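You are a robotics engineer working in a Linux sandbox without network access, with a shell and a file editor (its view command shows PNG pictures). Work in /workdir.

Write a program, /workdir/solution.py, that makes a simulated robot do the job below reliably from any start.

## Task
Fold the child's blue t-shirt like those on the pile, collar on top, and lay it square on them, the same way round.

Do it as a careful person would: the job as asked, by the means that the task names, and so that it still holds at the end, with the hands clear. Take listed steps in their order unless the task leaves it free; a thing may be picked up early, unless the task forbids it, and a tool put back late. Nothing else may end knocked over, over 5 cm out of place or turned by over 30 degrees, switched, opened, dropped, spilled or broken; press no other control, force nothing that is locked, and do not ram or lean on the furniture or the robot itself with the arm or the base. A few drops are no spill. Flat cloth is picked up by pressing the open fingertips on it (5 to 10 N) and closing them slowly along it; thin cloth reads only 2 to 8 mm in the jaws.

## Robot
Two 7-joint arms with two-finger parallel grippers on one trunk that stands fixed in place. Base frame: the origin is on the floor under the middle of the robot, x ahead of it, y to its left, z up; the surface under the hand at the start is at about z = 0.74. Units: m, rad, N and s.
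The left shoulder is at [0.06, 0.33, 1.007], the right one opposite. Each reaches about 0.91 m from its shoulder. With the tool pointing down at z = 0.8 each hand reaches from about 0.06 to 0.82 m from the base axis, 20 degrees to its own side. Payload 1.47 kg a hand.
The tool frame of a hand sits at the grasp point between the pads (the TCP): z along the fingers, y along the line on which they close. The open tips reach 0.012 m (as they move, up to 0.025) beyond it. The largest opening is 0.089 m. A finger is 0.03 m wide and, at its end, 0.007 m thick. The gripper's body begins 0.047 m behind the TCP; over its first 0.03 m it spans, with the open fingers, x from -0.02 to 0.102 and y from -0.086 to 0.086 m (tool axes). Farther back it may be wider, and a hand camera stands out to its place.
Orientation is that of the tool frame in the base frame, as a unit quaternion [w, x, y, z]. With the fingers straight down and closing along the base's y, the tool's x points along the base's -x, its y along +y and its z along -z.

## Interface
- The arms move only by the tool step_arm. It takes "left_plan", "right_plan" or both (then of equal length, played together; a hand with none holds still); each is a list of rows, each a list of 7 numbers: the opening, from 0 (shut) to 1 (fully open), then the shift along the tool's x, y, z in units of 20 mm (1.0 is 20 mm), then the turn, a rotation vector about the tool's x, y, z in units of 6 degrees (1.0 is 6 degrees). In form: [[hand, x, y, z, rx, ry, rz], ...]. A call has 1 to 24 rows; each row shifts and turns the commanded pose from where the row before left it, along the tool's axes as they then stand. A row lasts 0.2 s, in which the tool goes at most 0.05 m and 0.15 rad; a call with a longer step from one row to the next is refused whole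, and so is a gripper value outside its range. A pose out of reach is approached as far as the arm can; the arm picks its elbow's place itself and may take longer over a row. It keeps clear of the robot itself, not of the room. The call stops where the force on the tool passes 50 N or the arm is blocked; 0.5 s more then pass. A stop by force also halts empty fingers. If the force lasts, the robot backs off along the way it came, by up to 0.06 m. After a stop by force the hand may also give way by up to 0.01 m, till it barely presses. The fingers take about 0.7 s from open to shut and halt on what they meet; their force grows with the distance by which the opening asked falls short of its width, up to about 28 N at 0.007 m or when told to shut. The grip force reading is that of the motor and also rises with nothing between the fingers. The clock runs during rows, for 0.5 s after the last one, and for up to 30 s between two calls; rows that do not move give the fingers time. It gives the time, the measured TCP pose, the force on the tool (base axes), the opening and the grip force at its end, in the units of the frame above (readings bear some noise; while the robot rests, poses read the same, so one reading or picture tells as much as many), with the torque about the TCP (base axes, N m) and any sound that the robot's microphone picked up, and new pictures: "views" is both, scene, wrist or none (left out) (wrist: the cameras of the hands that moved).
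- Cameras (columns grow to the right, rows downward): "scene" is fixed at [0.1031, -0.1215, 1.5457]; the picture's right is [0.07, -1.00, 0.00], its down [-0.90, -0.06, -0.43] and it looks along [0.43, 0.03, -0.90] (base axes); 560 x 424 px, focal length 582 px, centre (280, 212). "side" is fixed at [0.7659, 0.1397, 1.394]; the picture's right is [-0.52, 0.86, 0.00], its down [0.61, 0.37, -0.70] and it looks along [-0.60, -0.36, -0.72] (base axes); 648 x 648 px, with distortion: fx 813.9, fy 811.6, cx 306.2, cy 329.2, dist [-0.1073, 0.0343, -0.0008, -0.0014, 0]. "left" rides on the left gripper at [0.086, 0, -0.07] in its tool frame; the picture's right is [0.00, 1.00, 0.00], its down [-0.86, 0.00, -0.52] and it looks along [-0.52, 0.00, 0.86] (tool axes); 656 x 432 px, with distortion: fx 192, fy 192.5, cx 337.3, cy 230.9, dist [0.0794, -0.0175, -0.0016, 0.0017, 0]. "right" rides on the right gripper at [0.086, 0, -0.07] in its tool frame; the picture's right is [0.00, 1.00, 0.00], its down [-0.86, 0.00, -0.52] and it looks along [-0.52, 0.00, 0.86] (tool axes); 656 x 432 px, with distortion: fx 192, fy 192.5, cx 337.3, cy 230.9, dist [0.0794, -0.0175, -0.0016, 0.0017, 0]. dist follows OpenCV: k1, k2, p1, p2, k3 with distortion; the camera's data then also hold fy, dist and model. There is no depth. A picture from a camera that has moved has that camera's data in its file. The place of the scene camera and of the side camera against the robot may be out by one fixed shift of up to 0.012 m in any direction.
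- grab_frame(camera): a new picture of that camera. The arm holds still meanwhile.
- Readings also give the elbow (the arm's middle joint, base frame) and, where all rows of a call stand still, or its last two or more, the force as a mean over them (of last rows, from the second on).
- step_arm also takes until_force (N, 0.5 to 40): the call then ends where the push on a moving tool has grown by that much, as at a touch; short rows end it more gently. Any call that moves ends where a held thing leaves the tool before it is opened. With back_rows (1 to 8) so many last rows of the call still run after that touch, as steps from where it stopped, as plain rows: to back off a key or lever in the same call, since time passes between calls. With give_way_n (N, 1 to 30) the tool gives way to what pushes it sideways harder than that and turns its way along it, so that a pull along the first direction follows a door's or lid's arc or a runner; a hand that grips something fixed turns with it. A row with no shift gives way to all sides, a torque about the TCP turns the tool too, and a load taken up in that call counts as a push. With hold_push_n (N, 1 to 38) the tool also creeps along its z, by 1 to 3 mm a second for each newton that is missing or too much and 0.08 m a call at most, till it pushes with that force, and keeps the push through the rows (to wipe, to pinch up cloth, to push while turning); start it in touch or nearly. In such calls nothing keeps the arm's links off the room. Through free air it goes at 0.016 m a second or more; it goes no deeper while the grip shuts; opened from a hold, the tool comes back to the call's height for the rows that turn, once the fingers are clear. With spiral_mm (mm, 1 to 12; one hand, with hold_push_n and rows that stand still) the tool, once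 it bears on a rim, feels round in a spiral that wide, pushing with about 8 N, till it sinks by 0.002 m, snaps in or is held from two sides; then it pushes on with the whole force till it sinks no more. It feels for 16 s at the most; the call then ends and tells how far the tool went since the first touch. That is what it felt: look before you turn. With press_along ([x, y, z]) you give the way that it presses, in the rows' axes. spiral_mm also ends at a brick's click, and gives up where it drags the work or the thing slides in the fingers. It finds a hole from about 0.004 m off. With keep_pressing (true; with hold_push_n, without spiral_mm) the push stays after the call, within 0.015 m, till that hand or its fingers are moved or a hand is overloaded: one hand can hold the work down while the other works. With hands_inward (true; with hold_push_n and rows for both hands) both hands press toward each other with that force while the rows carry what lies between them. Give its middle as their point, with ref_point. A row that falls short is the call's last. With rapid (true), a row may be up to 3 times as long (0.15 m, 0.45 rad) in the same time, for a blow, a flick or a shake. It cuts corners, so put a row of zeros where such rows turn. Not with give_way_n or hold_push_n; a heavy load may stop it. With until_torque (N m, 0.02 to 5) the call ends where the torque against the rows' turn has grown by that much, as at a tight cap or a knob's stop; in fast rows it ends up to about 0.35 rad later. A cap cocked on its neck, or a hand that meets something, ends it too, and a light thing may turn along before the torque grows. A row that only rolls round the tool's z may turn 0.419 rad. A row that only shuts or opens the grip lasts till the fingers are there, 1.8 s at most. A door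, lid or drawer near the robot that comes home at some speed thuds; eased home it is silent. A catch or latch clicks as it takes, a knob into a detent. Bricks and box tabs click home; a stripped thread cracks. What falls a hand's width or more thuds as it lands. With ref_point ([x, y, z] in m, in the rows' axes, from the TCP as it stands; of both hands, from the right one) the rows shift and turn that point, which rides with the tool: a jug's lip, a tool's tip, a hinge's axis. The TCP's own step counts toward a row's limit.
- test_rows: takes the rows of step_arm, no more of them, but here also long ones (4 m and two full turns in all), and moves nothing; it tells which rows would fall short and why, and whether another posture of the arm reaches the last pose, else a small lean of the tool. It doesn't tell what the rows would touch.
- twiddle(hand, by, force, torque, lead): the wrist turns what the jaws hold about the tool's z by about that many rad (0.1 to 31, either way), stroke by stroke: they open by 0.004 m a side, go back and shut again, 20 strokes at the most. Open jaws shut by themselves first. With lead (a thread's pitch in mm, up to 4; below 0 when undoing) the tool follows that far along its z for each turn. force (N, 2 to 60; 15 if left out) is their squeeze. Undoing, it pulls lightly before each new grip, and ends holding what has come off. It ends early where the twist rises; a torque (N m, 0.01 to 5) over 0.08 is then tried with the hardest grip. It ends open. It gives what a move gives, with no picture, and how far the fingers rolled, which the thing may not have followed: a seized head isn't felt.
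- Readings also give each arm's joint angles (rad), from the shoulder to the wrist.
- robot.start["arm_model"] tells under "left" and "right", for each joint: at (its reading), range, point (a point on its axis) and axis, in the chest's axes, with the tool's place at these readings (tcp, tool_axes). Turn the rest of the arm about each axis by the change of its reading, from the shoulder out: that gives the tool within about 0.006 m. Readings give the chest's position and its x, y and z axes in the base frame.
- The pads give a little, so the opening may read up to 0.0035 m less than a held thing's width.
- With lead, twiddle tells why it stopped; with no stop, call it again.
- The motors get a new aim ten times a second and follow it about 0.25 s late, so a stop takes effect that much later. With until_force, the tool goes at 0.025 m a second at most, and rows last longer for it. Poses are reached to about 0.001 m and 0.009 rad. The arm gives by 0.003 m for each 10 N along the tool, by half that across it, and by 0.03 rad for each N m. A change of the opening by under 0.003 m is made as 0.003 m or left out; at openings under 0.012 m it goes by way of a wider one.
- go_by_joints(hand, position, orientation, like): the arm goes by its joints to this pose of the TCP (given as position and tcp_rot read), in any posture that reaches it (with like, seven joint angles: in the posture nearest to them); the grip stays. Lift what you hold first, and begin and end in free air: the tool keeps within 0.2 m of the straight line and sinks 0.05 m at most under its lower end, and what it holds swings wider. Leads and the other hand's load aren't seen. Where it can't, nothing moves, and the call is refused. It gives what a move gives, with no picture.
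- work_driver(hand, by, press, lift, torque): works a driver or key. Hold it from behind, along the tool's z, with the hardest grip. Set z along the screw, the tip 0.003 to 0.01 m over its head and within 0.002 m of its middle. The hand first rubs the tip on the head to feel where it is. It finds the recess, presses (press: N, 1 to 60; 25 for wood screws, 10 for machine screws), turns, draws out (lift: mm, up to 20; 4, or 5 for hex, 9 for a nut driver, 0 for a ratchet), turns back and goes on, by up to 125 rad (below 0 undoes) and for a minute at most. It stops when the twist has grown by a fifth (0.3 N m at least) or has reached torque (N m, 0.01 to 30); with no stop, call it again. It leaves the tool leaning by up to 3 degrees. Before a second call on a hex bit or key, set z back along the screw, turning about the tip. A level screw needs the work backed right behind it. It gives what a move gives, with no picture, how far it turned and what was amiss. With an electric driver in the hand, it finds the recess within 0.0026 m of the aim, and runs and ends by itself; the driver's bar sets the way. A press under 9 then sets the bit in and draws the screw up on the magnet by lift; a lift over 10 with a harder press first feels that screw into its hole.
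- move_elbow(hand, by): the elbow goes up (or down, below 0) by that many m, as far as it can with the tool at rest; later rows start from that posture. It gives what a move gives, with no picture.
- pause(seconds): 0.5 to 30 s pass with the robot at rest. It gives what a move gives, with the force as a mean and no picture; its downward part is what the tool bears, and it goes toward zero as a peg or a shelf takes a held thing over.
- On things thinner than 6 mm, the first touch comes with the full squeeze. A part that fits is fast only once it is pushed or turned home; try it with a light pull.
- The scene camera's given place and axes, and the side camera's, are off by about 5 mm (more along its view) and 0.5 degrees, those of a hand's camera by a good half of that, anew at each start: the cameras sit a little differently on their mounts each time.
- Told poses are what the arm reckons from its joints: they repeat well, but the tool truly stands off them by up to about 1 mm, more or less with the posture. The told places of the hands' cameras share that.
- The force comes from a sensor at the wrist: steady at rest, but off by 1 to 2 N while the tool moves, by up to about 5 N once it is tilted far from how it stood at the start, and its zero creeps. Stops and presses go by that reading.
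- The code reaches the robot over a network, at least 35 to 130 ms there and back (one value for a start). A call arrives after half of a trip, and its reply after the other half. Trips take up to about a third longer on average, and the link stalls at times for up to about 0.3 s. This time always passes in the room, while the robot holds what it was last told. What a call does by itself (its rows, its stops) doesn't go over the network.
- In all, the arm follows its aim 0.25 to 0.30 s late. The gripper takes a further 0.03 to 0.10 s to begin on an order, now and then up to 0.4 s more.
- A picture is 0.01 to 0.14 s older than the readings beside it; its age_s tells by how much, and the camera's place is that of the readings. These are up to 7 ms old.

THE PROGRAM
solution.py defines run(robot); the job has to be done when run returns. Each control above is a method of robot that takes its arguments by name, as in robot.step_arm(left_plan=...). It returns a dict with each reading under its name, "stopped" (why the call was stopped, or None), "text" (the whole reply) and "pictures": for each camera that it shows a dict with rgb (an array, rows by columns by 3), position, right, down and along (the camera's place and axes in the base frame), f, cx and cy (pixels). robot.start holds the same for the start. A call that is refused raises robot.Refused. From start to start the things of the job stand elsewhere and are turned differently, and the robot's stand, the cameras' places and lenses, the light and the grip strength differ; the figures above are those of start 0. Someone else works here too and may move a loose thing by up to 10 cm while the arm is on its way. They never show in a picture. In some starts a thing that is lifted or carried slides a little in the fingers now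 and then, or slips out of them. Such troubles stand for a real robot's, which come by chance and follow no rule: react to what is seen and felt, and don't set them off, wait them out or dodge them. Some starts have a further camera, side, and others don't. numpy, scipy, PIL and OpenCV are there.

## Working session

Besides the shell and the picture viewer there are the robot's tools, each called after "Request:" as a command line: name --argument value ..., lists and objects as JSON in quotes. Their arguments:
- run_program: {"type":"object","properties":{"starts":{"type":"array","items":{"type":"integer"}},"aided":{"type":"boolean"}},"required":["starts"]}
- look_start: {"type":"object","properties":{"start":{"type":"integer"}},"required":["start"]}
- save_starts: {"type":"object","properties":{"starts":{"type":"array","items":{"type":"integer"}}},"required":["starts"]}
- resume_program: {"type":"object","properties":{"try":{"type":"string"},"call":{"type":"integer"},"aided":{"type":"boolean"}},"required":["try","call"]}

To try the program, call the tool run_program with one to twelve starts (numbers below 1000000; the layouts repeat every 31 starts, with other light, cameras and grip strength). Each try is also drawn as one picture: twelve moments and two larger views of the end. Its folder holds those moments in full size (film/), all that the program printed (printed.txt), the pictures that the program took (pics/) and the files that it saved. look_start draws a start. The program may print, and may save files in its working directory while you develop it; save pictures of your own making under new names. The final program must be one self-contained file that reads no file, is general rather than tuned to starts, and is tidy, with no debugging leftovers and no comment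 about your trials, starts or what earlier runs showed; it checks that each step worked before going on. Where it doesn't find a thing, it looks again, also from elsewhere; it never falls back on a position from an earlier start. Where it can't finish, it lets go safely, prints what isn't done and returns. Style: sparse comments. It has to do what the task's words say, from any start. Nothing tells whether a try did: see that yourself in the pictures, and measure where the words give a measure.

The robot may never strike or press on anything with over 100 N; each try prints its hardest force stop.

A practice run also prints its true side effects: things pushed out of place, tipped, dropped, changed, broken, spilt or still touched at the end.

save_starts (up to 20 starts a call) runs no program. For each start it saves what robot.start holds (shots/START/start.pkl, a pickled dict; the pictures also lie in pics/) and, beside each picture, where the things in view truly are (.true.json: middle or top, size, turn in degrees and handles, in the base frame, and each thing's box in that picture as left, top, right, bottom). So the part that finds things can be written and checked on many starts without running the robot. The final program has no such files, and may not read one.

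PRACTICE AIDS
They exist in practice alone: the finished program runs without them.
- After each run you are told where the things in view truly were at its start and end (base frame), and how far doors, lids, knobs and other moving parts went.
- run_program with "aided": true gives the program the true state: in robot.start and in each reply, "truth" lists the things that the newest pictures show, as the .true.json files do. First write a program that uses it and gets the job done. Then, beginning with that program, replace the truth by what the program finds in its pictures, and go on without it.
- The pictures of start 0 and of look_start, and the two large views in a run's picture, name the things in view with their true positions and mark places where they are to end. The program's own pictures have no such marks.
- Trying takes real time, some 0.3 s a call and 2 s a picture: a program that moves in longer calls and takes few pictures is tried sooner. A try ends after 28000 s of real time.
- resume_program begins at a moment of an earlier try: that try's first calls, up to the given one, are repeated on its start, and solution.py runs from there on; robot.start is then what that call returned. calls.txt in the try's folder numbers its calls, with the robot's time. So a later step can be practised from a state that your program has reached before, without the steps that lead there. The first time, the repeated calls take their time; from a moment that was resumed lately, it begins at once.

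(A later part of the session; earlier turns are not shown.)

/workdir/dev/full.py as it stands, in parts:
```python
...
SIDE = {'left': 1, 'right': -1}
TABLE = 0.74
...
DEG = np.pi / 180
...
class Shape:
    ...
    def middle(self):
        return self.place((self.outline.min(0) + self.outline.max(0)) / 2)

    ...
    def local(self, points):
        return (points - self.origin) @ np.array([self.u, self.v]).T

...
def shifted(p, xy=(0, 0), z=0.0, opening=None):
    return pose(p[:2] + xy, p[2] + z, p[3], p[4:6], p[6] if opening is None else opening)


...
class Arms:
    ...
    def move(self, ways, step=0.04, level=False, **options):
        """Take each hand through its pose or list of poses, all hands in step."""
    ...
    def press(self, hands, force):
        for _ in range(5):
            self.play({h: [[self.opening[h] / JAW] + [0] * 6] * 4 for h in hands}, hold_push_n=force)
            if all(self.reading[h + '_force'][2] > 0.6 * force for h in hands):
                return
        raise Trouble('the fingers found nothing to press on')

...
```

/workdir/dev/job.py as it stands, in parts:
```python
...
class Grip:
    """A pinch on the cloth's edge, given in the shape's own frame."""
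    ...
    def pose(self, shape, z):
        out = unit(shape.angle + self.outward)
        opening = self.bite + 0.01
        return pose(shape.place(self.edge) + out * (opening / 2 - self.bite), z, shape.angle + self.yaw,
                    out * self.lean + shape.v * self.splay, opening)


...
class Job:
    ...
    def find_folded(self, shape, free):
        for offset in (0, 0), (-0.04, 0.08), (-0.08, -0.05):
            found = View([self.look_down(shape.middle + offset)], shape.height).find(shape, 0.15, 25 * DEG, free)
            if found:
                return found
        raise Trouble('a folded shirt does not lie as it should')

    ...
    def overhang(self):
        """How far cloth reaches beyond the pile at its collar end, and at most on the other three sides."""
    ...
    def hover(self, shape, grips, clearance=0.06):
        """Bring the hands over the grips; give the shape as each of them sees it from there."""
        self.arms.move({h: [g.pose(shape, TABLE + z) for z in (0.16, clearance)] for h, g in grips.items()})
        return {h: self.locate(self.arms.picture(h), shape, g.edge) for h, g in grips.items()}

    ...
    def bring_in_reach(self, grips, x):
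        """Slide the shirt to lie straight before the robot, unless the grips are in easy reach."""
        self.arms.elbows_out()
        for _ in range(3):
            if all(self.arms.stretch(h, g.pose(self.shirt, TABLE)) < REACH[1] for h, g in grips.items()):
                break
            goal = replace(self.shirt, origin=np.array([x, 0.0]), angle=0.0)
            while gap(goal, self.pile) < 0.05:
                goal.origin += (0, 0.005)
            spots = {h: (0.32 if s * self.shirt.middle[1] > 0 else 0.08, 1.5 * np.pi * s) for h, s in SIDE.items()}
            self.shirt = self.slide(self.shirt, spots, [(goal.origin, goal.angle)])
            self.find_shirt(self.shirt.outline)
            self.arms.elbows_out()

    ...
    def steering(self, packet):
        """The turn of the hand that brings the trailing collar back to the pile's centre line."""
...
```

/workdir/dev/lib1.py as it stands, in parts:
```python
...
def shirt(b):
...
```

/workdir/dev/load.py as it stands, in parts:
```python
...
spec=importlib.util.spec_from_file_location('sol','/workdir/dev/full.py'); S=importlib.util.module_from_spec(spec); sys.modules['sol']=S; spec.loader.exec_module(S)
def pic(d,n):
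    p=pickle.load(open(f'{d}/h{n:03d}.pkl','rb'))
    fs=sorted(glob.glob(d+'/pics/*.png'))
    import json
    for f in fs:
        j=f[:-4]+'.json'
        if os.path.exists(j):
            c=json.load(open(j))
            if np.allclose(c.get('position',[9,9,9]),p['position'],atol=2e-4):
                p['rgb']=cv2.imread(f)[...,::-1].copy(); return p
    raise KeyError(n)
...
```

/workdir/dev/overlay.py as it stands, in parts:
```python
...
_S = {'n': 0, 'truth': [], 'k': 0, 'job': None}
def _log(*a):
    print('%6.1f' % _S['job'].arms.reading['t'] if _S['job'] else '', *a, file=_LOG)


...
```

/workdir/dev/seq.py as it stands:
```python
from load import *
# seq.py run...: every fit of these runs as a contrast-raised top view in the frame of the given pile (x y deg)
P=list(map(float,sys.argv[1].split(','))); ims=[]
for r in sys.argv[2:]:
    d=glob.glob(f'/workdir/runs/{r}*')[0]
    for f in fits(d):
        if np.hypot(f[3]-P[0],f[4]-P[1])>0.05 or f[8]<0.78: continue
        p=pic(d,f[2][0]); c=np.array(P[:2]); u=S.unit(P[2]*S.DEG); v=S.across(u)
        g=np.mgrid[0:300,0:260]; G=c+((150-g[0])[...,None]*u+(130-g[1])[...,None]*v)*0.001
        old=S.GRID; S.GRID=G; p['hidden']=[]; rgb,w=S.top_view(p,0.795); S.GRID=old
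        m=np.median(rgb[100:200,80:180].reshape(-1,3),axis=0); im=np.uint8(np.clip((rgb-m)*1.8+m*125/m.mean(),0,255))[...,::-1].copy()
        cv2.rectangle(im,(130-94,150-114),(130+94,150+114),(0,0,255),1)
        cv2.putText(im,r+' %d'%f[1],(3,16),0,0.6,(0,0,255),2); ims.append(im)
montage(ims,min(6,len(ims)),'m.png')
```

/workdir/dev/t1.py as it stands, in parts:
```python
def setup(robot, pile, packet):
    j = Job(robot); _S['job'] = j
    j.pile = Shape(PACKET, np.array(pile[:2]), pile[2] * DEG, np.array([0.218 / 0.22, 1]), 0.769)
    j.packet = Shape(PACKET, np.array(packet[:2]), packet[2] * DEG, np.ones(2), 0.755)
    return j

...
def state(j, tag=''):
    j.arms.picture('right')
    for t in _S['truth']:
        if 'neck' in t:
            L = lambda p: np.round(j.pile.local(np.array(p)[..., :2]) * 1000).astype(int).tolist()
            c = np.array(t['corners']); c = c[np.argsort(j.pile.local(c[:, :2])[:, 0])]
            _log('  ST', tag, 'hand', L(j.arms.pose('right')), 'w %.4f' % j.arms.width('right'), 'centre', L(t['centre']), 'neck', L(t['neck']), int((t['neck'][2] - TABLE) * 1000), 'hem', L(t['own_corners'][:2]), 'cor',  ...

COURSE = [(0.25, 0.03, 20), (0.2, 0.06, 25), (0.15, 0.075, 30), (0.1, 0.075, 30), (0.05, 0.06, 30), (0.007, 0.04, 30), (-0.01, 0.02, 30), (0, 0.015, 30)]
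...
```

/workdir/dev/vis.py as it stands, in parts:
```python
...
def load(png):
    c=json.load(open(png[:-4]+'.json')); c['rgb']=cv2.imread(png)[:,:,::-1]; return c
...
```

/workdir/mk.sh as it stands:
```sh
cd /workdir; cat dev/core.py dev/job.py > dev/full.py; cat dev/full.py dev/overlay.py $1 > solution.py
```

```bash
cd /workdir && python - <<'EOF'
s=open('/workdir/dev/job.py').read()
s=s.replace("""            spots = {h: (0.32 if s * self.shirt.middle[1] > 0 else 0.08, 1.5 * np.pi * s) for h, s in SIDE.items()}
""","""            far = 'left' if self.shirt.middle[1] > 0 else 'right'
            spots = {h: (0.32 if h == far else 0.08, 1.5 * np.pi * s) for h, s in SIDE.items()}
""")
open('/workdir/dev/job.py','w').write(s)
EOF
sh mk.sh; python dev/mock.py dev/full.py 2>&1 | cut -c1-200 | sed 's/.* gap//' | sort | uniq -c
```

```text
      1  fold_a:27 :31 slideP:39 
      1  fold_a:28 :31 slideP:34 
      1  fold_a:29 :32 
      1  fold_a:30 :35 
     27  fold_a:31 :37 
```

Request:
run_program --starts '[58,57,60,62,55,75,87,69,64,83,65,71]' --aided true

```text
start 58: the program ran to its end; ended at 169 s after 107 calls; force stops 0; side effects: none; picture: runs/043_start58/film.png
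truly, at the start (base frame, m): small blue t-shirt middle [0.478, 0.157, 0.742], its own corners (two of the hem, then the upper outer ends) [[0.275, -0.043, 0.742], [0.224, 0.286, 0.742], [0.552, 0.424, 0.743], [0.631, -0.075, 0.743]], the middle of its top edge [0.678, 0.188, 0.742], 100% lying open; folded blue t-shirt middle [0.459, -0.285, 0.771], turned -104.0 degrees; folded blue t-shirt middle [0.468, -0.285, 0.75], turned -107.0 degrees
truly, at the end (base frame, m): small blue t-shirt middle [0.46, -0.284, 0.793], its own corners (two of the hem, then the upper outer ends) [[0.551, -0.279, 0.792], [0.534, -0.341, 0.791], [0.512, -0.263, 0.793], [0.471, -0.327, 0.795]], the middle of its top edge [0.571, -0.313, 0.783], 28% lying open; folded blue t-shirt middle [0.459, -0.285, 0.771], turned -104.0 degrees; folded blue t-shirt middle [0.468, -0.285, 0.75], turned -107.0 degrees

start 57: the program ran to its end; ended at 166 s after 108 calls; force stops 0; side effects: none; picture: runs/043_start57/film.png
truly, at the start (base frame, m): small blue t-shirt middle [0.537, 0.142, 0.742], its own corners (two of the hem, then the upper outer ends) [[0.324, -0.048, 0.742], [0.29, 0.283, 0.742], [0.625, 0.404, 0.743], [0.677, -0.098, 0.743]], the middle of its top edge [0.739, 0.162, 0.742], 100% lying open; folded blue t-shirt middle [0.381, -0.264, 0.771], turned -85.0 degrees; folded blue t-shirt middle [0.393, -0.257, 0.75], turned -88.0 degrees
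truly, at the end (base frame, m): small blue t-shirt middle [0.377, -0.263, 0.793], its own corners (two of the hem, then the upper outer ends) [[0.471, -0.224, 0.791], [0.469, -0.289, 0.791], [0.41, -0.228, 0.794], [0.398, -0.314, 0.797]], the middle of its top edge [0.49, -0.257, 0.783], 28% lying open; folded blue t-shirt middle [0.381, -0.264, 0.771], turned -85.0 degrees; folded blue t-shirt middle [0.393, -0.257, 0.75], turned -88.0 degrees

start 60: the program ran to its end; ended at 178 s after 107 calls; force stops 0; side effects: none; picture: runs/043_start60/film.png
truly, at the start (base frame, m): small blue t-shirt middle [0.544, 0.075, 0.742], its own corners (two of the hem, then the upper outer ends) [[0.325, -0.108, 0.742], [0.301, 0.224, 0.742], [0.64, 0.335, 0.743], [0.677, -0.169, 0.743]], the middle of its top edge [0.746, 0.089, 0.742], 100% lying open; folded blue t-shirt middle [0.455, -0.367, 0.771], turned -87.0 degrees; folded blue t-shirt middle [0.466, -0.361, 0.75], turned -90.0 degrees
truly, at the end (base frame, m): small blue t-shirt middle [0.449, -0.364, 0.793], its own corners (two of the hem, then the upper outer ends) [[0.534, -0.321, 0.79], [0.538, -0.389, 0.791], [0.481, -0.342, 0.786], [0.484, -0.415, 0.795]], the middle of its top edge [0.564, -0.352, 0.783], 28% lying open; folded blue t-shirt middle [0.455, -0.367, 0.771], turned -87.0 degrees; folded blue t-shirt middle [0.466, -0.361, 0.75], turned -90.0 degrees

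start 62: the program ran to its end; ended at 174 s after 105 calls; force stops 0; side effects: none; picture: runs/043_start62/film.png
truly, at the start (base frame, m): small blue t-shirt middle [0.481, -0.068, 0.742], its own corners (two of the hem, then the upper outer ends) [[0.235, -0.212, 0.742], [0.266, 0.119, 0.742], [0.619, 0.172, 0.743], [0.572, -0.33, 0.743]], the middle of its top edge [0.683, -0.087, 0.742], 100% lying open; folded blue t-shirt middle [0.36, -0.483, 0.771], turned -100.0 degrees; folded blue t-shirt middle [0.37, -0.486, 0.75], turned -103.0 degrees
truly, at the end (base frame, m): small blue t-shirt middle [0.351, -0.473, 0.792], its own corners (two of the hem, then the upper outer ends) [[0.446, -0.437, 0.791], [0.438, -0.522, 0.791], [0.389, -0.46, 0.787], [0.361, -0.517, 0.795]], the middle of its top edge [0.467, -0.48, 0.783], 29% lying open; folded blue t-shirt middle [0.36, -0.483, 0.771], turned -100.0 degrees; folded blue t-shirt middle [0.37, -0.486, 0.75], turned -103.0 degrees

start 55: the program ran to its end; ended at 177 s after 106 calls; force stops 0; side effects: none; picture: runs/043_start55/film.png
truly, at the start (base frame, m): small blue t-shirt middle [0.476, 0.043, 0.742], its own corners (two of the hem, then the upper outer ends) [[0.269, -0.153, 0.742], [0.224, 0.177, 0.742], [0.556, 0.308, 0.743], [0.623, -0.192, 0.743]], the middle of its top edge [0.677, 0.07, 0.742], 100% lying open; folded blue t-shirt middle [0.405, -0.435, 0.771], turned -61.0 degrees; folded blue t-shirt middle [0.411, -0.431, 0.75], turned -64.0 degrees
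truly, at the end (base frame, m): small blue t-shirt middle [0.414, -0.433, 0.793], its own corners (two of the hem, then the upper outer ends) [[0.477, -0.356, 0.79], [0.502, -0.413, 0.791], [0.438, -0.39, 0.786], [0.466, -0.459, 0.798]], the middle of its top edge [0.511, -0.378, 0.775], 27% lying open; folded blue t-shirt middle [0.405, -0.435, 0.771], turned -61.0 degrees; folded blue t-shirt middle [0.411, -0.431, 0.75], turned -64.0 degrees; wash basket middle [0.62, 0.56, 0.782], turned -90.0 degrees

start 75: the program ran to its end; ended at 195 s after 117 calls; force stops 0; side effects: none; picture: runs/043_start75/film.png
truly, at the start (base frame, m): small blue t-shirt middle [0.531, 0.145, 0.742], its own corners (two of the hem, then the upper outer ends) [[0.275, 0.02, 0.742], [0.331, 0.348, 0.742], [0.687, 0.374, 0.743], [0.601, -0.123, 0.743]], the middle of its top edge [0.731, 0.11, 0.742], 100% lying open; folded blue t-shirt middle [0.522, -0.288, 0.771], turned -107.0 degrees; folded blue t-shirt middle [0.532, -0.286, 0.75], turned -109.0 degrees
truly, at the end (base frame, m): small blue t-shirt middle [0.527, -0.291, 0.794], its own corners (two of the hem, then the upper outer ends) [[0.629, -0.274, 0.791], [0.605, -0.353, 0.791], [0.562, -0.279, 0.786], [0.545, -0.345, 0.797]], the middle of its top edge [0.631, -0.323, 0.781], 28% lying open; folded blue t-shirt middle [0.522, -0.288, 0.771], turned -107.0 degrees; folded blue t-shirt middle [0.532, -0.286, 0.75], turned -109.0 degrees

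start 87: the program ran to its end; ended at 181 s after 106 calls; force stops 0; side effects: none; picture: runs/043_start87/film.png
truly, at the start (base frame, m): small blue t-shirt middle [0.532, -0.091, 0.742], its own corners (two of the hem, then the upper outer ends) [[0.303, -0.261, 0.742], [0.298, 0.072, 0.742], [0.643, 0.163, 0.743], [0.651, -0.341, 0.743]], the middle of its top edge [0.735, -0.087, 0.742], 100% lying open; folded blue t-shirt middle [0.385, -0.538, 0.771], turned -97.0 degrees; folded blue t-shirt middle [0.395, -0.541, 0.75], turned -99.0 degrees; wash basket middle [0.62, 0.46, 0.782], turned -90.0 degrees
truly, at the end (base frame, m): small blue t-shirt middle [0.395, -0.541, 0.793], its own corners (two of the hem, then the upper outer ends) [[0.491, -0.513, 0.79], [0.476, -0.585, 0.79], [0.449, -0.512, 0.789], [0.426, -0.592, 0.796]], the middle of its top edge [0.503, -0.557, 0.778], 27% lying open; folded blue t-shirt middle [0.385, -0.538, 0.771], turned -97.0 degrees; folded blue t-shirt middle [0.395, -0.541, 0.75], turned -99.0 degrees; wash basket middle [0.62, 0.46, 0.782], turned -90.0 degrees

start 69: the program ran to its end; ended at 156 s after 97 calls; force stops 0; side effects: none; picture: runs/043_start69/film.png
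truly, at the start (base frame, m): small blue t-shirt middle [0.478, 0.073, 0.742], its own corners (two of the hem, then the upper outer ends) [[0.223, -0.054, 0.742], [0.276, 0.274, 0.742], [0.632, 0.304, 0.743], [0.551, -0.194, 0.743]], the middle of its top edge [0.678, 0.041, 0.742], 100% lying open; folded blue t-shirt middle [0.376, -0.437, 0.771], turned -110.0 degrees; folded blue t-shirt middle [0.385, -0.434, 0.75], turned -113.0 degrees
truly, at the end (base frame, m): small blue t-shirt middle [0.375, -0.436, 0.795], its own corners (two of the hem, then the upper outer ends) [[0.475, -0.434, 0.79], [0.449, -0.5, 0.792], [0.427, -0.431, 0.786], [0.404, -0.426, 0.787]], the middle of its top edge [0.474, -0.475, 0.785], 27% lying open; folded blue t-shirt middle [0.376, -0.437, 0.771], turned -110.0 degrees; folded blue t-shirt middle [0.385, -0.434, 0.75], turned -113.0 degrees; wash basket middle [0.62, 0.56, 0.782], turned -90.0 degrees

start 64: the program ran to its end; ended at 168 s after 107 calls; force stops 0; side effects: none; picture: runs/043_start64/film.png
truly, at the start (base frame, m): small blue t-shirt middle [0.477, 0.035, 0.742], its own corners (two of the hem, then the upper outer ends) [[0.265, -0.155, 0.742], [0.229, 0.176, 0.742], [0.564, 0.298, 0.743], [0.618, -0.204, 0.743]], the middle of its top edge [0.679, 0.056, 0.742], 100% lying open; folded blue t-shirt middle [0.496, -0.427, 0.771], turned -56.0 degrees; folded blue t-shirt middle [0.501, -0.421, 0.75], turned -59.0 degrees
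truly, at the end (base frame, m): small blue t-shirt middle [0.499, -0.423, 0.793], its own corners (two of the hem, then the upper outer ends) [[0.552, -0.336, 0.795], [0.594, -0.405, 0.793], [0.509, -0.373, 0.791], [0.545, -0.445, 0.795]], the middle of its top edge [0.583, -0.353, 0.781], 28% lying open; folded blue t-shirt middle [0.496, -0.427, 0.771], turned -56.0 degrees; folded blue t-shirt middle [0.501, -0.421, 0.75], turned -59.0 degrees; wash basket middle [0.62, 0.56, 0.782], turned -90.0 degrees

start 83: the program ran to its end; ended at 155 s after 94 calls; force stops 0; side effects: none; picture: runs/043_start83/film.png
truly, at the start (base frame, m): small blue t-shirt middle [0.488, 0.096, 0.742], its own corners (two of the hem, then the upper outer ends) [[0.228, -0.022, 0.742], [0.293, 0.305, 0.742], [0.65, 0.321, 0.743], [0.551, -0.174, 0.743]], the middle of its top edge [0.687, 0.056, 0.742], 100% lying open; folded blue t-shirt middle [0.394, -0.364, 0.771], turned -71.0 degrees; folded blue t-shirt middle [0.403, -0.354, 0.75], turned -74.0 degrees
truly, at the end (base frame, m): small blue t-shirt middle [0.398, -0.363, 0.794], its own corners (two of the hem, then the upper outer ends) [[0.47, -0.293, 0.791], [0.496, -0.368, 0.791], [0.404, -0.331, 0.787], [0.422, -0.384, 0.802]], the middle of its top edge [0.5, -0.328, 0.782], 28% lying open; folded blue t-shirt middle [0.393, -0.365, 0.771], turned -71.0 degrees; folded blue t-shirt middle [0.403, -0.354, 0.75], turned -74.0 degrees

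start 65: the program ran to its end; ended at 174 s after 109 calls; force stops 0; side effects: none; picture: runs/043_start65/film.png
truly, at the start (base frame, m): small blue t-shirt middle [0.507, 0.058, 0.742], its own corners (two of the hem, then the upper outer ends) [[0.247, -0.06, 0.742], [0.312, 0.267, 0.742], [0.669, 0.283, 0.743], [0.57, -0.212, 0.743]], the middle of its top edge [0.706, 0.018, 0.742], 100% lying open; folded blue t-shirt middle [0.394, -0.376, 0.771], turned -79.0 degrees; folded blue t-shirt middle [0.404, -0.364, 0.75], turned -81.0 degrees
truly, at the end (base frame, m): small blue t-shirt middle [0.39, -0.374, 0.794], its own corners (two of the hem, then the upper outer ends) [[0.463, -0.318, 0.792], [0.473, -0.38, 0.791], [0.437, -0.34, 0.788], [0.415, -0.399, 0.797]], the middle of its top edge [0.499, -0.343, 0.783], 28% lying open; folded blue t-shirt middle [0.393, -0.376, 0.771], turned -79.0 degrees; folded blue t-shirt middle [0.404, -0.364, 0.75], turned -81.0 degrees; wash basket middle [0.62, 0.56, 0.782], turned -90.0 degrees

start 71: the program ran to its end; ended at 165 s after 106 calls; force stops 0; side effects: none; picture: runs/043_start71/film.png
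truly, at the start (base frame, m): small blue t-shirt middle [0.487, 0.095, 0.742], its own corners (two of the hem, then the upper outer ends) [[0.277, -0.098, 0.742], [0.237, 0.233, 0.742], [0.571, 0.359, 0.743], [0.631, -0.142, 0.743]], the middle of its top edge [0.688, 0.119, 0.742], 100% lying open; folded blue t-shirt middle [0.457, -0.383, 0.771], turned -94.0 degrees; folded blue t-shirt middle [0.467, -0.384, 0.75], turned -97.0 degrees
truly, at the end (base frame, m): small blue t-shirt middle [0.451, -0.38, 0.793], its own corners (two of the hem, then the upper outer ends) [[0.545, -0.356, 0.791], [0.54, -0.424, 0.791], [0.488, -0.352, 0.789], [0.468, -0.435, 0.796]], the middle of its top edge [0.563, -0.382, 0.783], 28% lying open; folded blue t-shirt middle [0.457, -0.383, 0.771], turned -94.0 degrees; folded blue t-shirt middle [0.467, -0.384, 0.75], turned -97.0 degrees
```

```bash
cd /workdir; python dev/meas.py 043; for d in $(ls -d runs/043*); do echo "${d##*start} $(grep -h -E 'steer|overhang' $d/log.txt | cut -c8- | tr '\n' ' ') $(grep -h -E 'CIP|!!' $d/log.txt | head -2) $(grep ' call ' $d/log.txt | tail -3 | sed -E 's/.* w 0.00([0-9]+).*/\1/' | tr '\n' '>')"; done; python dev/e13.py 043; cd dev; python g3.py 043
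```

```text
55    strip hem 177 sh [-92, 92] own [-31, 24] top 22 | pack W 190 L 217 over 32 neckv   1 top 31 | end  -93,-87  -94, 88  114,-92  110, 87 neck 120, -2 top 37
57    strip hem 174 sh [-81, 92] own [-29, 26] top 21 | pack W 187 L 209 over 23 neckv  -3 top 33 | end -109,-75  -99, 98   97,-94  108, 83 neck 109, -3 top 34
58    strip hem 178 sh [-90, 92] own [-24, 29] top 31 | pack W 189 L 217 over 35 neckv  -6 top 34 | end -101,-77  -96, 93  103,-100  108, 83 neck 115, -0 top 33
60    strip hem 182 sh [-88, 97] own [-27, 34] top 22 | pack W 195 L 215 over 36 neckv  -6 top 31 | end -103,-88 -107, 90  103,-83  103, 91 neck 110,  9 top 35
62    strip hem 197 sh [-90, 98] own [-43, 44] top 22 | pack W 198 L 216 over 29 neckv   5 top 34 | end  -94,-94 -120, 88  101,-77   84,109 neck 105, 22 top 30
64    strip hem 193 sh [-82, 92] own [-33, 44] top 26 | pack W 196 L 212 over 27 neckv -14 top 33 | end  -91,-89  -95, 91  102,-92   96,105 neck 114, 13 top 35
65    strip hem 177 sh [-92, 92] own [-30, 24] top 28 | pack W 189 L 217 over 36 neckv  -5 top 34 | end  -93,-92 -111, 83  108,-84   93,101 neck 110, 12 top 37
69    strip hem 176 sh [-82, 100] own [-26, 26] top 23 | pack W 186 L 213 over 31 neckv  -8 top 37 | end  -95,-87 -106, 84   97,-98   92, 95 neck 105, -2 top 41
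71    strip hem 185 sh [-82, 92] own [-28, 33] top 24 | pack W 190 L 211 over 24 neckv -14 top 36 | end -109,-78 -101, 95   95,-92   92, 99 neck 106,  8 top 35
75    strip hem 182 sh [-92, 92] own [-32, 30] top 27 | pack W 190 L 217 over 30 neckv  -0 top 31 | end  -93,-85 -101, 83  105,-98   97,102 neck 114, -2 top 38
83    strip hem 183 sh [-91, 90] own [-30, 44] top 31 | pack W 191 L 212 over 27 neckv   3 top 35 | end  -93,-82  -96, 85  110,-89   97,101 neck 113,  0 top 36
87    strip hem 187 sh [-92, 91] own [-34, 33] top 25 | pack W 195 L 215 over 32 neckv   3 top 33 | end  -84,-93  -91, 89  111,-88  103, 96 neck 119, -4 top 40
55    steer 7.3 pic 38 before -2 true neck [241.0, -11.0]    overhang 0.014 0.007   76>37>37>
57    steer 3.5 pic 38 before 4 true neck [215.0, 1.0]    overhang 0.007 0.010   72>67>65>
58    steer -3.3 pic 38 before -1 true neck [227.0, 9.0]    overhang 0.012 0.012   85>76>76>
60    steer 5.3 pic 38 before 4 true neck [220.0, -3.0]    overhang 0.004 0.008   73>67>67>
62    steer 3.2 pic 38 before 7 true neck [221.0, -0.0]    overhang 0.004 0.019   76>69>69>
64    steer 0.9 pic 38 before 3 true neck [223.0, 9.0]    overhang 0.011 0.007   61>50>50>
65    steer -3.0 pic 38 before 0 true neck [227.0, 4.0]    overhang 0.007 0.012   64>44>44>
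69    steer 4.8 pic 34 before 4 true neck [222.0, -8.0]    overhang 0.006 0.016   40>40>40>
71    steer 2.6 pic 38 before -2 true neck [211.0, 7.0]    overhang 0.007 0.009   85>71>71>
75    steer 4.0 pic 42 before 13 true neck [224.0, -5.0]    overhang 0.010 0.013   39>39>39>
83    steer 18.7 pic 34 before 1 true neck [220.0, -27.0]    overhang 0.014 0.008   65>41>41>
87    steer -6.9 pic 38 before -5 true neck [235.0, 8.0]    overhang 0.015 0.008   67>36>36>
043 2.4:28(44) 2.5:33(43) 2.7:34(39) 2.7:44(56) 2.8:24(48) 2.8:24(42) 2.8:44(49) 2.9:44(47) 3.2:26(48) 3.2:29(51) 3.2:32(-134) 3.6:26(51) 3.6:29(52) 3.7:31(51) 3.7:33(58) 3.7:43(66) 3.9:24(48) 4.0:33(57) 4.1:30(57) 4.4:30(53) 4.4:30(52) 4.5:27(53) 5.2:26(49) 5.3:34(54)
[-1.7790651  37.84319612] 6.1461850562627305 5.981115050404823
staged [273.2   1.3   0.3] [3.1 4.1 1.6]
```

View /workdir/out/m.png

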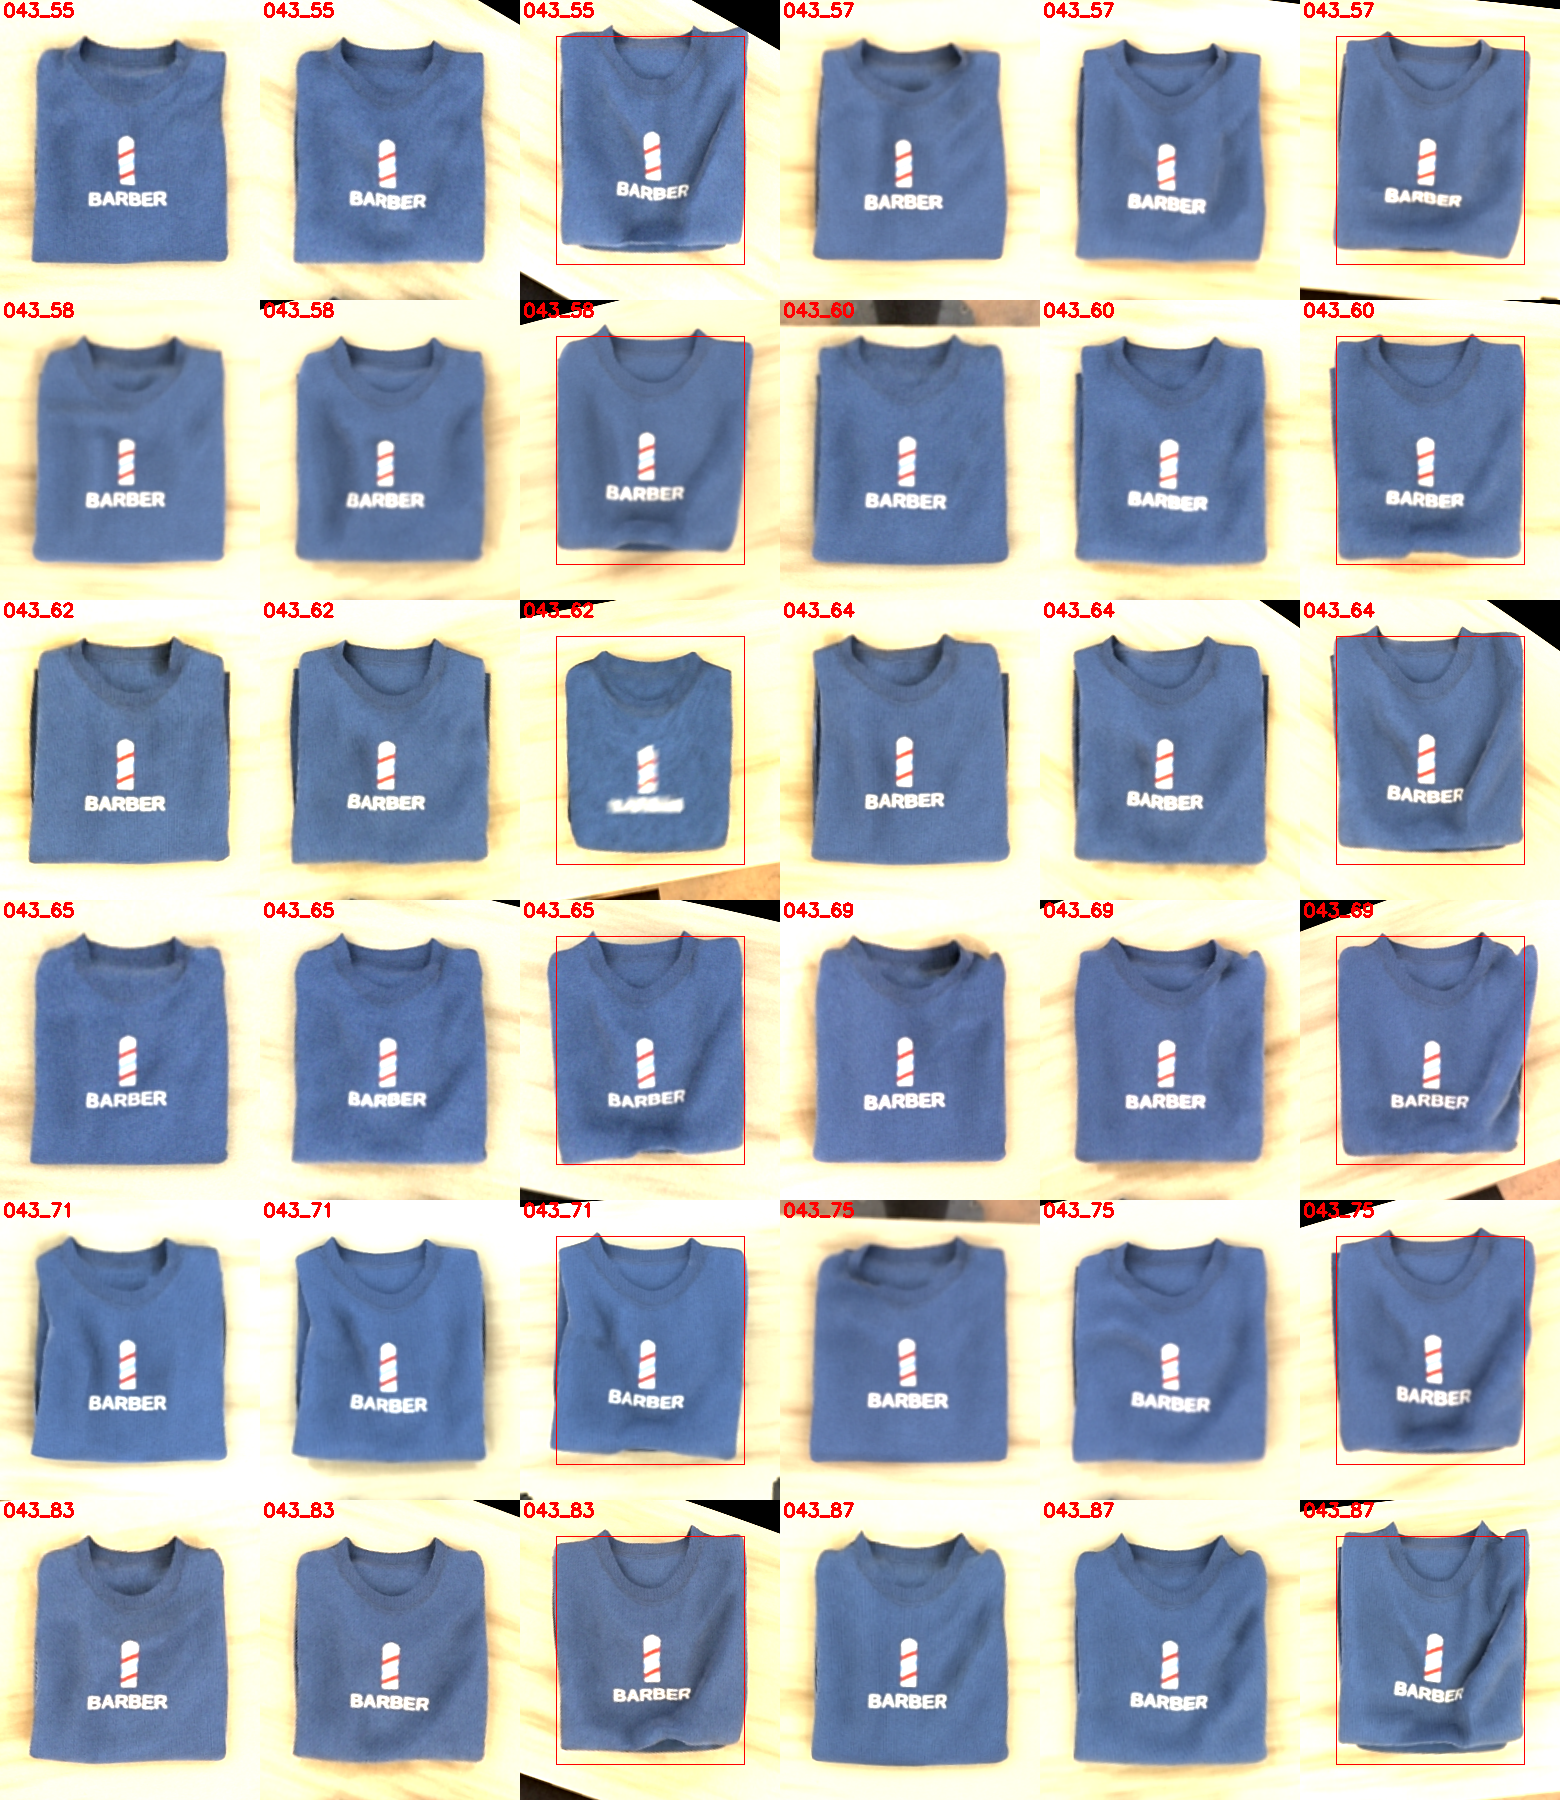

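```bash
cd /workdir && for s in 87 64 69 62; do grep -E '^ *[0-9.]+ +(pile|packet) ' runs/043_start$s/log.txt | tail -2 | cut -c1-100;  tail -17 runs/043_start$s/calls.txt | head -8 | tr '\n' ';'; echo; done
cat >> dev/t1.py <<'EOF'

REL = ((0.004, 0, 0.022), (0.012, 0, 0.04), (0.024, 0.01, 0.04), (0.036, 0.03, 0.04), (0.04, 0.09, 0.04))
def pull2(j, bite=0.031, lean=10, force=6, course=COURSE, du=0.004, rel=REL, rows=8, dv=0.0, extra=0.01, trace=False):
    arms, pile = j.arms, j.pile
    packet = j.find_folded(j.packet, 5)
    grip = Grip((-0.11, dv), np.pi, -1.5 * np.pi, bite, lean * DEG)
    packet = j.hover(packet, {'right': grip}, 0.09)['right']
    arms.move({'right': grip.pose(packet, TABLE + 0.011)}, step=0.03)
    arms.press(['right'], force)
    p = arms.pose('right'); inward = packet.u * (p[6] - 0.004) / 2
    arms.move({'right': [shifted(p, inward * k, opening=p[6] * (1 - k)) for k in np.minimum(np.arange(1, rows + 2) / rows, 1)]}, hold_push_n=force)
    u, v = packet.local(arms.pose('right')[:2])
    end = pile.origin + (u + du) * pile.u + v * pile.v
    way = lambda pts, st: [pose(end + u * pile.u, pile.height + 0.013 + z, pile.angle + grip.yaw + st, -l * DEG * pile.u, 0) for u, z, l in pts]
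    arms.move({'right': way([c for c in course if c[0] >= 0.15], 0)}, 0.025)
    st = j.steering(packet)
    w = way([c for c in course if c[0] < 0.15], st)
    for p in (w if trace else [w]):
        arms.move({'right': p}, 0.025)
        if trace: state(j)
    p = arms.pose('right')
    arms.move({'right': [shifted(p, -pile.u * back, z, opening) for back, z, opening in rel]})
    j.overhang(); state(j, 'end')
    _log('   top', [t['top_z'] for t in _S['truth'] if 'neck' in t])

S87 = (0.385, -0.538, -7), (0.655, -0.57, -7)
S64 = (0.496, -0.427, 34), (0.72, -0.275, 34)
S69 = (0.376, -0.437, -20), (0.63, -0.53, -20)
EOF
cat > dev/t.py <<'EOF'
def trial(robot):
    pull2(setup(robot, *S87), bite=0.036, force=10)
EOF
sh mk.sh "dev/t1.py dev/t.py"
python - <<'EOF'
s=open('/workdir/dev/load.py').read()
s=s.replace("fs=sorted(glob.glob(d+'/pics/*.png'))","fs=sorted(glob.glob(d+'/pics/*.png'))[::-1 if last else 1]").replace("def pic(d,n):","def pic(d,n,last=False):")
open('/workdir/dev/load.py','w').write(s)
for f,a,b in (('g3','p=pic(d,f[2][0])','p=pic(d,f[2][0],n==2)'),('seq','p=pic(d,f[2][0])','p=pic(d,f[2][0],True)')):
    s=open(f'/workdir/dev/{f}.py').read().replace(a,b); open(f'/workdir/dev/{f}.py','w').write(s)
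EOF
```

```text
 154.9   pile (0.386 -0.540) -6.2 size 0.219 0.181 h 0.768
 158.3   packet (0.662 -0.573) -7.9 size 0.222 0.189 h 0.755
90 154.9 s step_arm;91 154.9 s grab_frame;92 158.3 s step_arm;93 158.3 s grab_frame;94 163.2 s step_arm;95 163.2 s grab_frame;96 163.6 s grab_frame;97 164.9 s step_arm;
 144.9   pile (0.497 -0.424) 34.5 size 0.217 0.180 h 0.771
 147.7   packet (0.724 -0.264) 34.7 size 0.222 0.191 h 0.755
91 145.0 s grab_frame;92 147.7 s step_arm;93 147.8 s grab_frame;94 150.7 s step_arm;95 150.7 s grab_frame;96 151.0 s grab_frame;97 152.4 s step_arm;98 153.8 s step_arm;
 131.1   pile (0.375 -0.435) -19.6 size 0.217 0.179 h 0.771
 133.9   packet (0.629 -0.523) -19.7 size 0.219 0.187 h 0.755
81 131.1 s step_arm;82 131.2 s grab_frame;83 133.9 s step_arm;84 134.0 s grab_frame;85 139.0 s step_arm;86 139.1 s grab_frame;87 139.4 s grab_frame;88 140.8 s step_arm;
 149.2   pile (0.359 -0.478) -10.0 size 0.220 0.181 h 0.765
 152.4   packet (0.625 -0.516) -11.4 size 0.219 0.195 h 0.755
89 149.2 s step_arm;90 149.2 s grab_frame;91 152.4 s step_arm;92 152.5 s grab_frame;93 157.4 s step_arm;94 157.5 s grab_frame;95 157.8 s grab_frame;96 159.1 s step_arm;
```

Request:
resume_program --try "043_start87" --call 93 --aided true

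```text
start 87: the program ran to its end; ended at 181 s after 14 calls; force stops 0; side effects: none; picture: runs/044_start87/film.png
truly, at the start (base frame, m): small blue t-shirt middle [0.532, -0.091, 0.742], its own corners (two of the hem, then the upper outer ends) [[0.303, -0.261, 0.742], [0.298, 0.072, 0.742], [0.643, 0.163, 0.743], [0.651, -0.341, 0.743]], the middle of its top edge [0.735, -0.087, 0.742], 100% lying open; folded blue t-shirt middle [0.385, -0.538, 0.771], turned -97.0 degrees; folded blue t-shirt middle [0.395, -0.541, 0.75], turned -99.0 degrees; wash basket middle [0.62, 0.46, 0.782], turned -90.0 degrees
truly, at the end (base frame, m): small blue t-shirt middle [0.389, -0.539, 0.793], its own corners (two of the hem, then the upper outer ends) [[0.483, -0.51, 0.791], [0.468, -0.58, 0.79], [0.44, -0.509, 0.789], [0.42, -0.589, 0.795]], the middle of its top edge [0.502, -0.553, 0.781], 28% lying open; folded blue t-shirt middle [0.385, -0.538, 0.771], turned -97.0 degrees; folded blue t-shirt middle [0.395, -0.541, 0.75], turned -99.0 degrees; wash basket middle [0.62, 0.46, 0.782], turned -90.0 degrees
```

```bash
cd /workdir && cat > dev/t.py <<'EOF'
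def trial(robot):
    pull2(setup(robot, *S87), bite=0.043, force=6)
EOF
sh mk.sh "dev/t1.py dev/t.py"
```

```text
(no output)
```

Request:
resume_program --try "043_start87" --call 93 --aided true

```text
start 87: the program ran to its end; ended at 181 s after 14 calls; force stops 0; side effects: none; picture: runs/045_start87/film.png
truly, at the start (base frame, m): small blue t-shirt middle [0.532, -0.091, 0.742], its own corners (two of the hem, then the upper outer ends) [[0.303, -0.261, 0.742], [0.298, 0.072, 0.742], [0.643, 0.163, 0.743], [0.651, -0.341, 0.743]], the middle of its top edge [0.735, -0.087, 0.742], 100% lying open; folded blue t-shirt middle [0.385, -0.538, 0.771], turned -97.0 degrees; folded blue t-shirt middle [0.395, -0.541, 0.75], turned -99.0 degrees; wash basket middle [0.62, 0.46, 0.782], turned -90.0 degrees
truly, at the end (base frame, m): small blue t-shirt middle [0.386, -0.533, 0.793], its own corners (two of the hem, then the upper outer ends) [[0.477, -0.499, 0.791], [0.468, -0.57, 0.79], [0.434, -0.5, 0.789], [0.421, -0.582, 0.795]], the middle of its top edge [0.5, -0.538, 0.783], 28% lying open; folded blue t-shirt middle [0.385, -0.538, 0.771], turned -97.0 degrees; folded blue t-shirt middle [0.395, -0.541, 0.75], turned -99.0 degrees; wash basket middle [0.62, 0.46, 0.782], turned -90.0 degrees
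```

```bash
cd /workdir && cat > dev/t.py <<'EOF'
def trial(robot):
    pull2(setup(robot, *S87), course=[(0.25, 0.02, 20), (0.2, 0.04, 25), (0.15, 0.05, 30), (0.1, 0.05, 30), (0.05, 0.045, 30), (0.007, 0.035, 30), (-0.01, 0.02, 30), (0, 0.015, 30)])
EOF
sh mk.sh "dev/t1.py dev/t.py"
```

```text
(no output)
```

Request:
resume_program --try "043_start87" --call 93 --aided true

```text
start 87: the program ran to its end; ended at 181 s after 14 calls; force stops 0; side effects: none; picture: runs/046_start87/film.png
truly, at the start (base frame, m): small blue t-shirt middle [0.532, -0.091, 0.742], its own corners (two of the hem, then the upper outer ends) [[0.303, -0.261, 0.742], [0.298, 0.072, 0.742], [0.643, 0.163, 0.743], [0.651, -0.341, 0.743]], the middle of its top edge [0.735, -0.087, 0.742], 100% lying open; folded blue t-shirt middle [0.385, -0.538, 0.771], turned -97.0 degrees; folded blue t-shirt middle [0.395, -0.541, 0.75], turned -99.0 degrees; wash basket middle [0.62, 0.46, 0.782], turned -90.0 degrees
truly, at the end (base frame, m): small blue t-shirt middle [0.394, -0.54, 0.793], its own corners (two of the hem, then the upper outer ends) [[0.491, -0.513, 0.791], [0.476, -0.584, 0.79], [0.449, -0.512, 0.789], [0.426, -0.591, 0.796]], the middle of its top edge [0.501, -0.555, 0.779], 27% lying open; folded blue t-shirt middle [0.38, -0.537, 0.771], turned -97.0 degrees; folded blue t-shirt middle [0.395, -0.541, 0.75], turned -99.0 degrees; wash basket middle [0.62, 0.46, 0.782], turned -90.0 degrees
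```

```bash
cd /workdir && cat > dev/t.py <<'EOF'
def trial(robot):
    pull2(setup(robot, *S87), course=[(0.25, 0.03, 35), (0.2, 0.06, 50), (0.15, 0.075, 50), (0.1, 0.075, 50), (0.05, 0.06, 50), (0.007, 0.04, 50), (-0.01, 0.025, 50), (0, 0.02, 50)])
EOF
sh mk.sh "dev/t1.py dev/t.py"
```

```text
(no output)
```

Request:
resume_program --try "043_start87" --call 93 --aided true

```text
start 87: the program ran to its end; ended at 182 s after 14 calls; force stops 0; side effects: none; picture: runs/047_start87/film.png
truly, at the start (base frame, m): small blue t-shirt middle [0.532, -0.091, 0.742], its own corners (two of the hem, then the upper outer ends) [[0.303, -0.261, 0.742], [0.298, 0.072, 0.742], [0.643, 0.163, 0.743], [0.651, -0.341, 0.743]], the middle of its top edge [0.735, -0.087, 0.742], 100% lying open; folded blue t-shirt middle [0.385, -0.538, 0.771], turned -97.0 degrees; folded blue t-shirt middle [0.395, -0.541, 0.75], turned -99.0 degrees; wash basket middle [0.62, 0.46, 0.782], turned -90.0 degrees
truly, at the end (base frame, m): small blue t-shirt middle [0.392, -0.533, 0.793], its own corners (two of the hem, then the upper outer ends) [[0.486, -0.497, 0.791], [0.477, -0.572, 0.791], [0.444, -0.5, 0.789], [0.428, -0.582, 0.796]], the middle of its top edge [0.502, -0.543, 0.781], 28% lying open; folded blue t-shirt middle [0.385, -0.538, 0.771], turned -96.0 degrees; folded blue t-shirt middle [0.395, -0.541, 0.75], turned -99.0 degrees; wash basket middle [0.62, 0.46, 0.782], turned -90.0 degrees
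```

```bash
cd /workdir && cat > dev/res.sh <<'EOF'
for r in "$@"; do d=$(ls -d /workdir/runs/$r*); echo "$r $(grep -h -E 'steer|ST end|  top|!!' $d/log.txt | cut -c8- | sed 's/pic [0-9]* //; s/hand [^w]*w 0.0... //' | tr '\n' ' ' | tr -s ' ') $(grep ' call ' $d/log.txt | tail -3 | sed -E 's/.* w 0.00([0-9]+).*/\1/' | tr '\n' '>') $(grep ' P \[' $d/log.txt | tail -1 | cut -c12-)"; done
EOF
sh dev/res.sh 044 045 046 047; cd dev; python seq.py 0.385,-0.538,-7 043_start87 044 045 046 047
```

```text
044  steer 8.7 before -2 true neck [227.0, -10.0] ST end centre [4, -1] neck [118, -1] 41 hem [[94, 40], [87, -32]] cor [[-99, 89], [-96, -89], [108, 92], [109, -95]] top [0.815]  87>76>76>  P [0.385, -0.538, 0.771] -7.0
045  steer 9.5 before -1 true neck [219.0, -5.0] ST end centre [0, 5] neck [114, 14] 43 hem [[87, 50], [86, -22]] cor [[-108, 86], [-92, -91], [96, 106], [114, -81]] top [0.815]  76>73>73>  P [0.385, -0.538, 0.771] -7.0
046  steer -5.4 before -2 true neck [254.0, 7.0] ST end centre [9, -1] neck [117, -3] 39 hem [[102, 38], [96, -35]] cor [[-92, 91], [-88, -91], [104, 95], [110, -84]] top [0.823]  73>36>36>  P [0.38, -0.537, 0.771] -7.0
047  steer -9.2 before -2 true neck [234.0, 11.0] ST end centre [6, 6] neck [117, 9] 41 hem [[95, 53], [95, -23]] cor [[-102, 87], [-82, -89], [90, 111], [110, -84]] top [0.824]  76>36>36>  P [0.385, -0.538, 0.771] -7.0
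```

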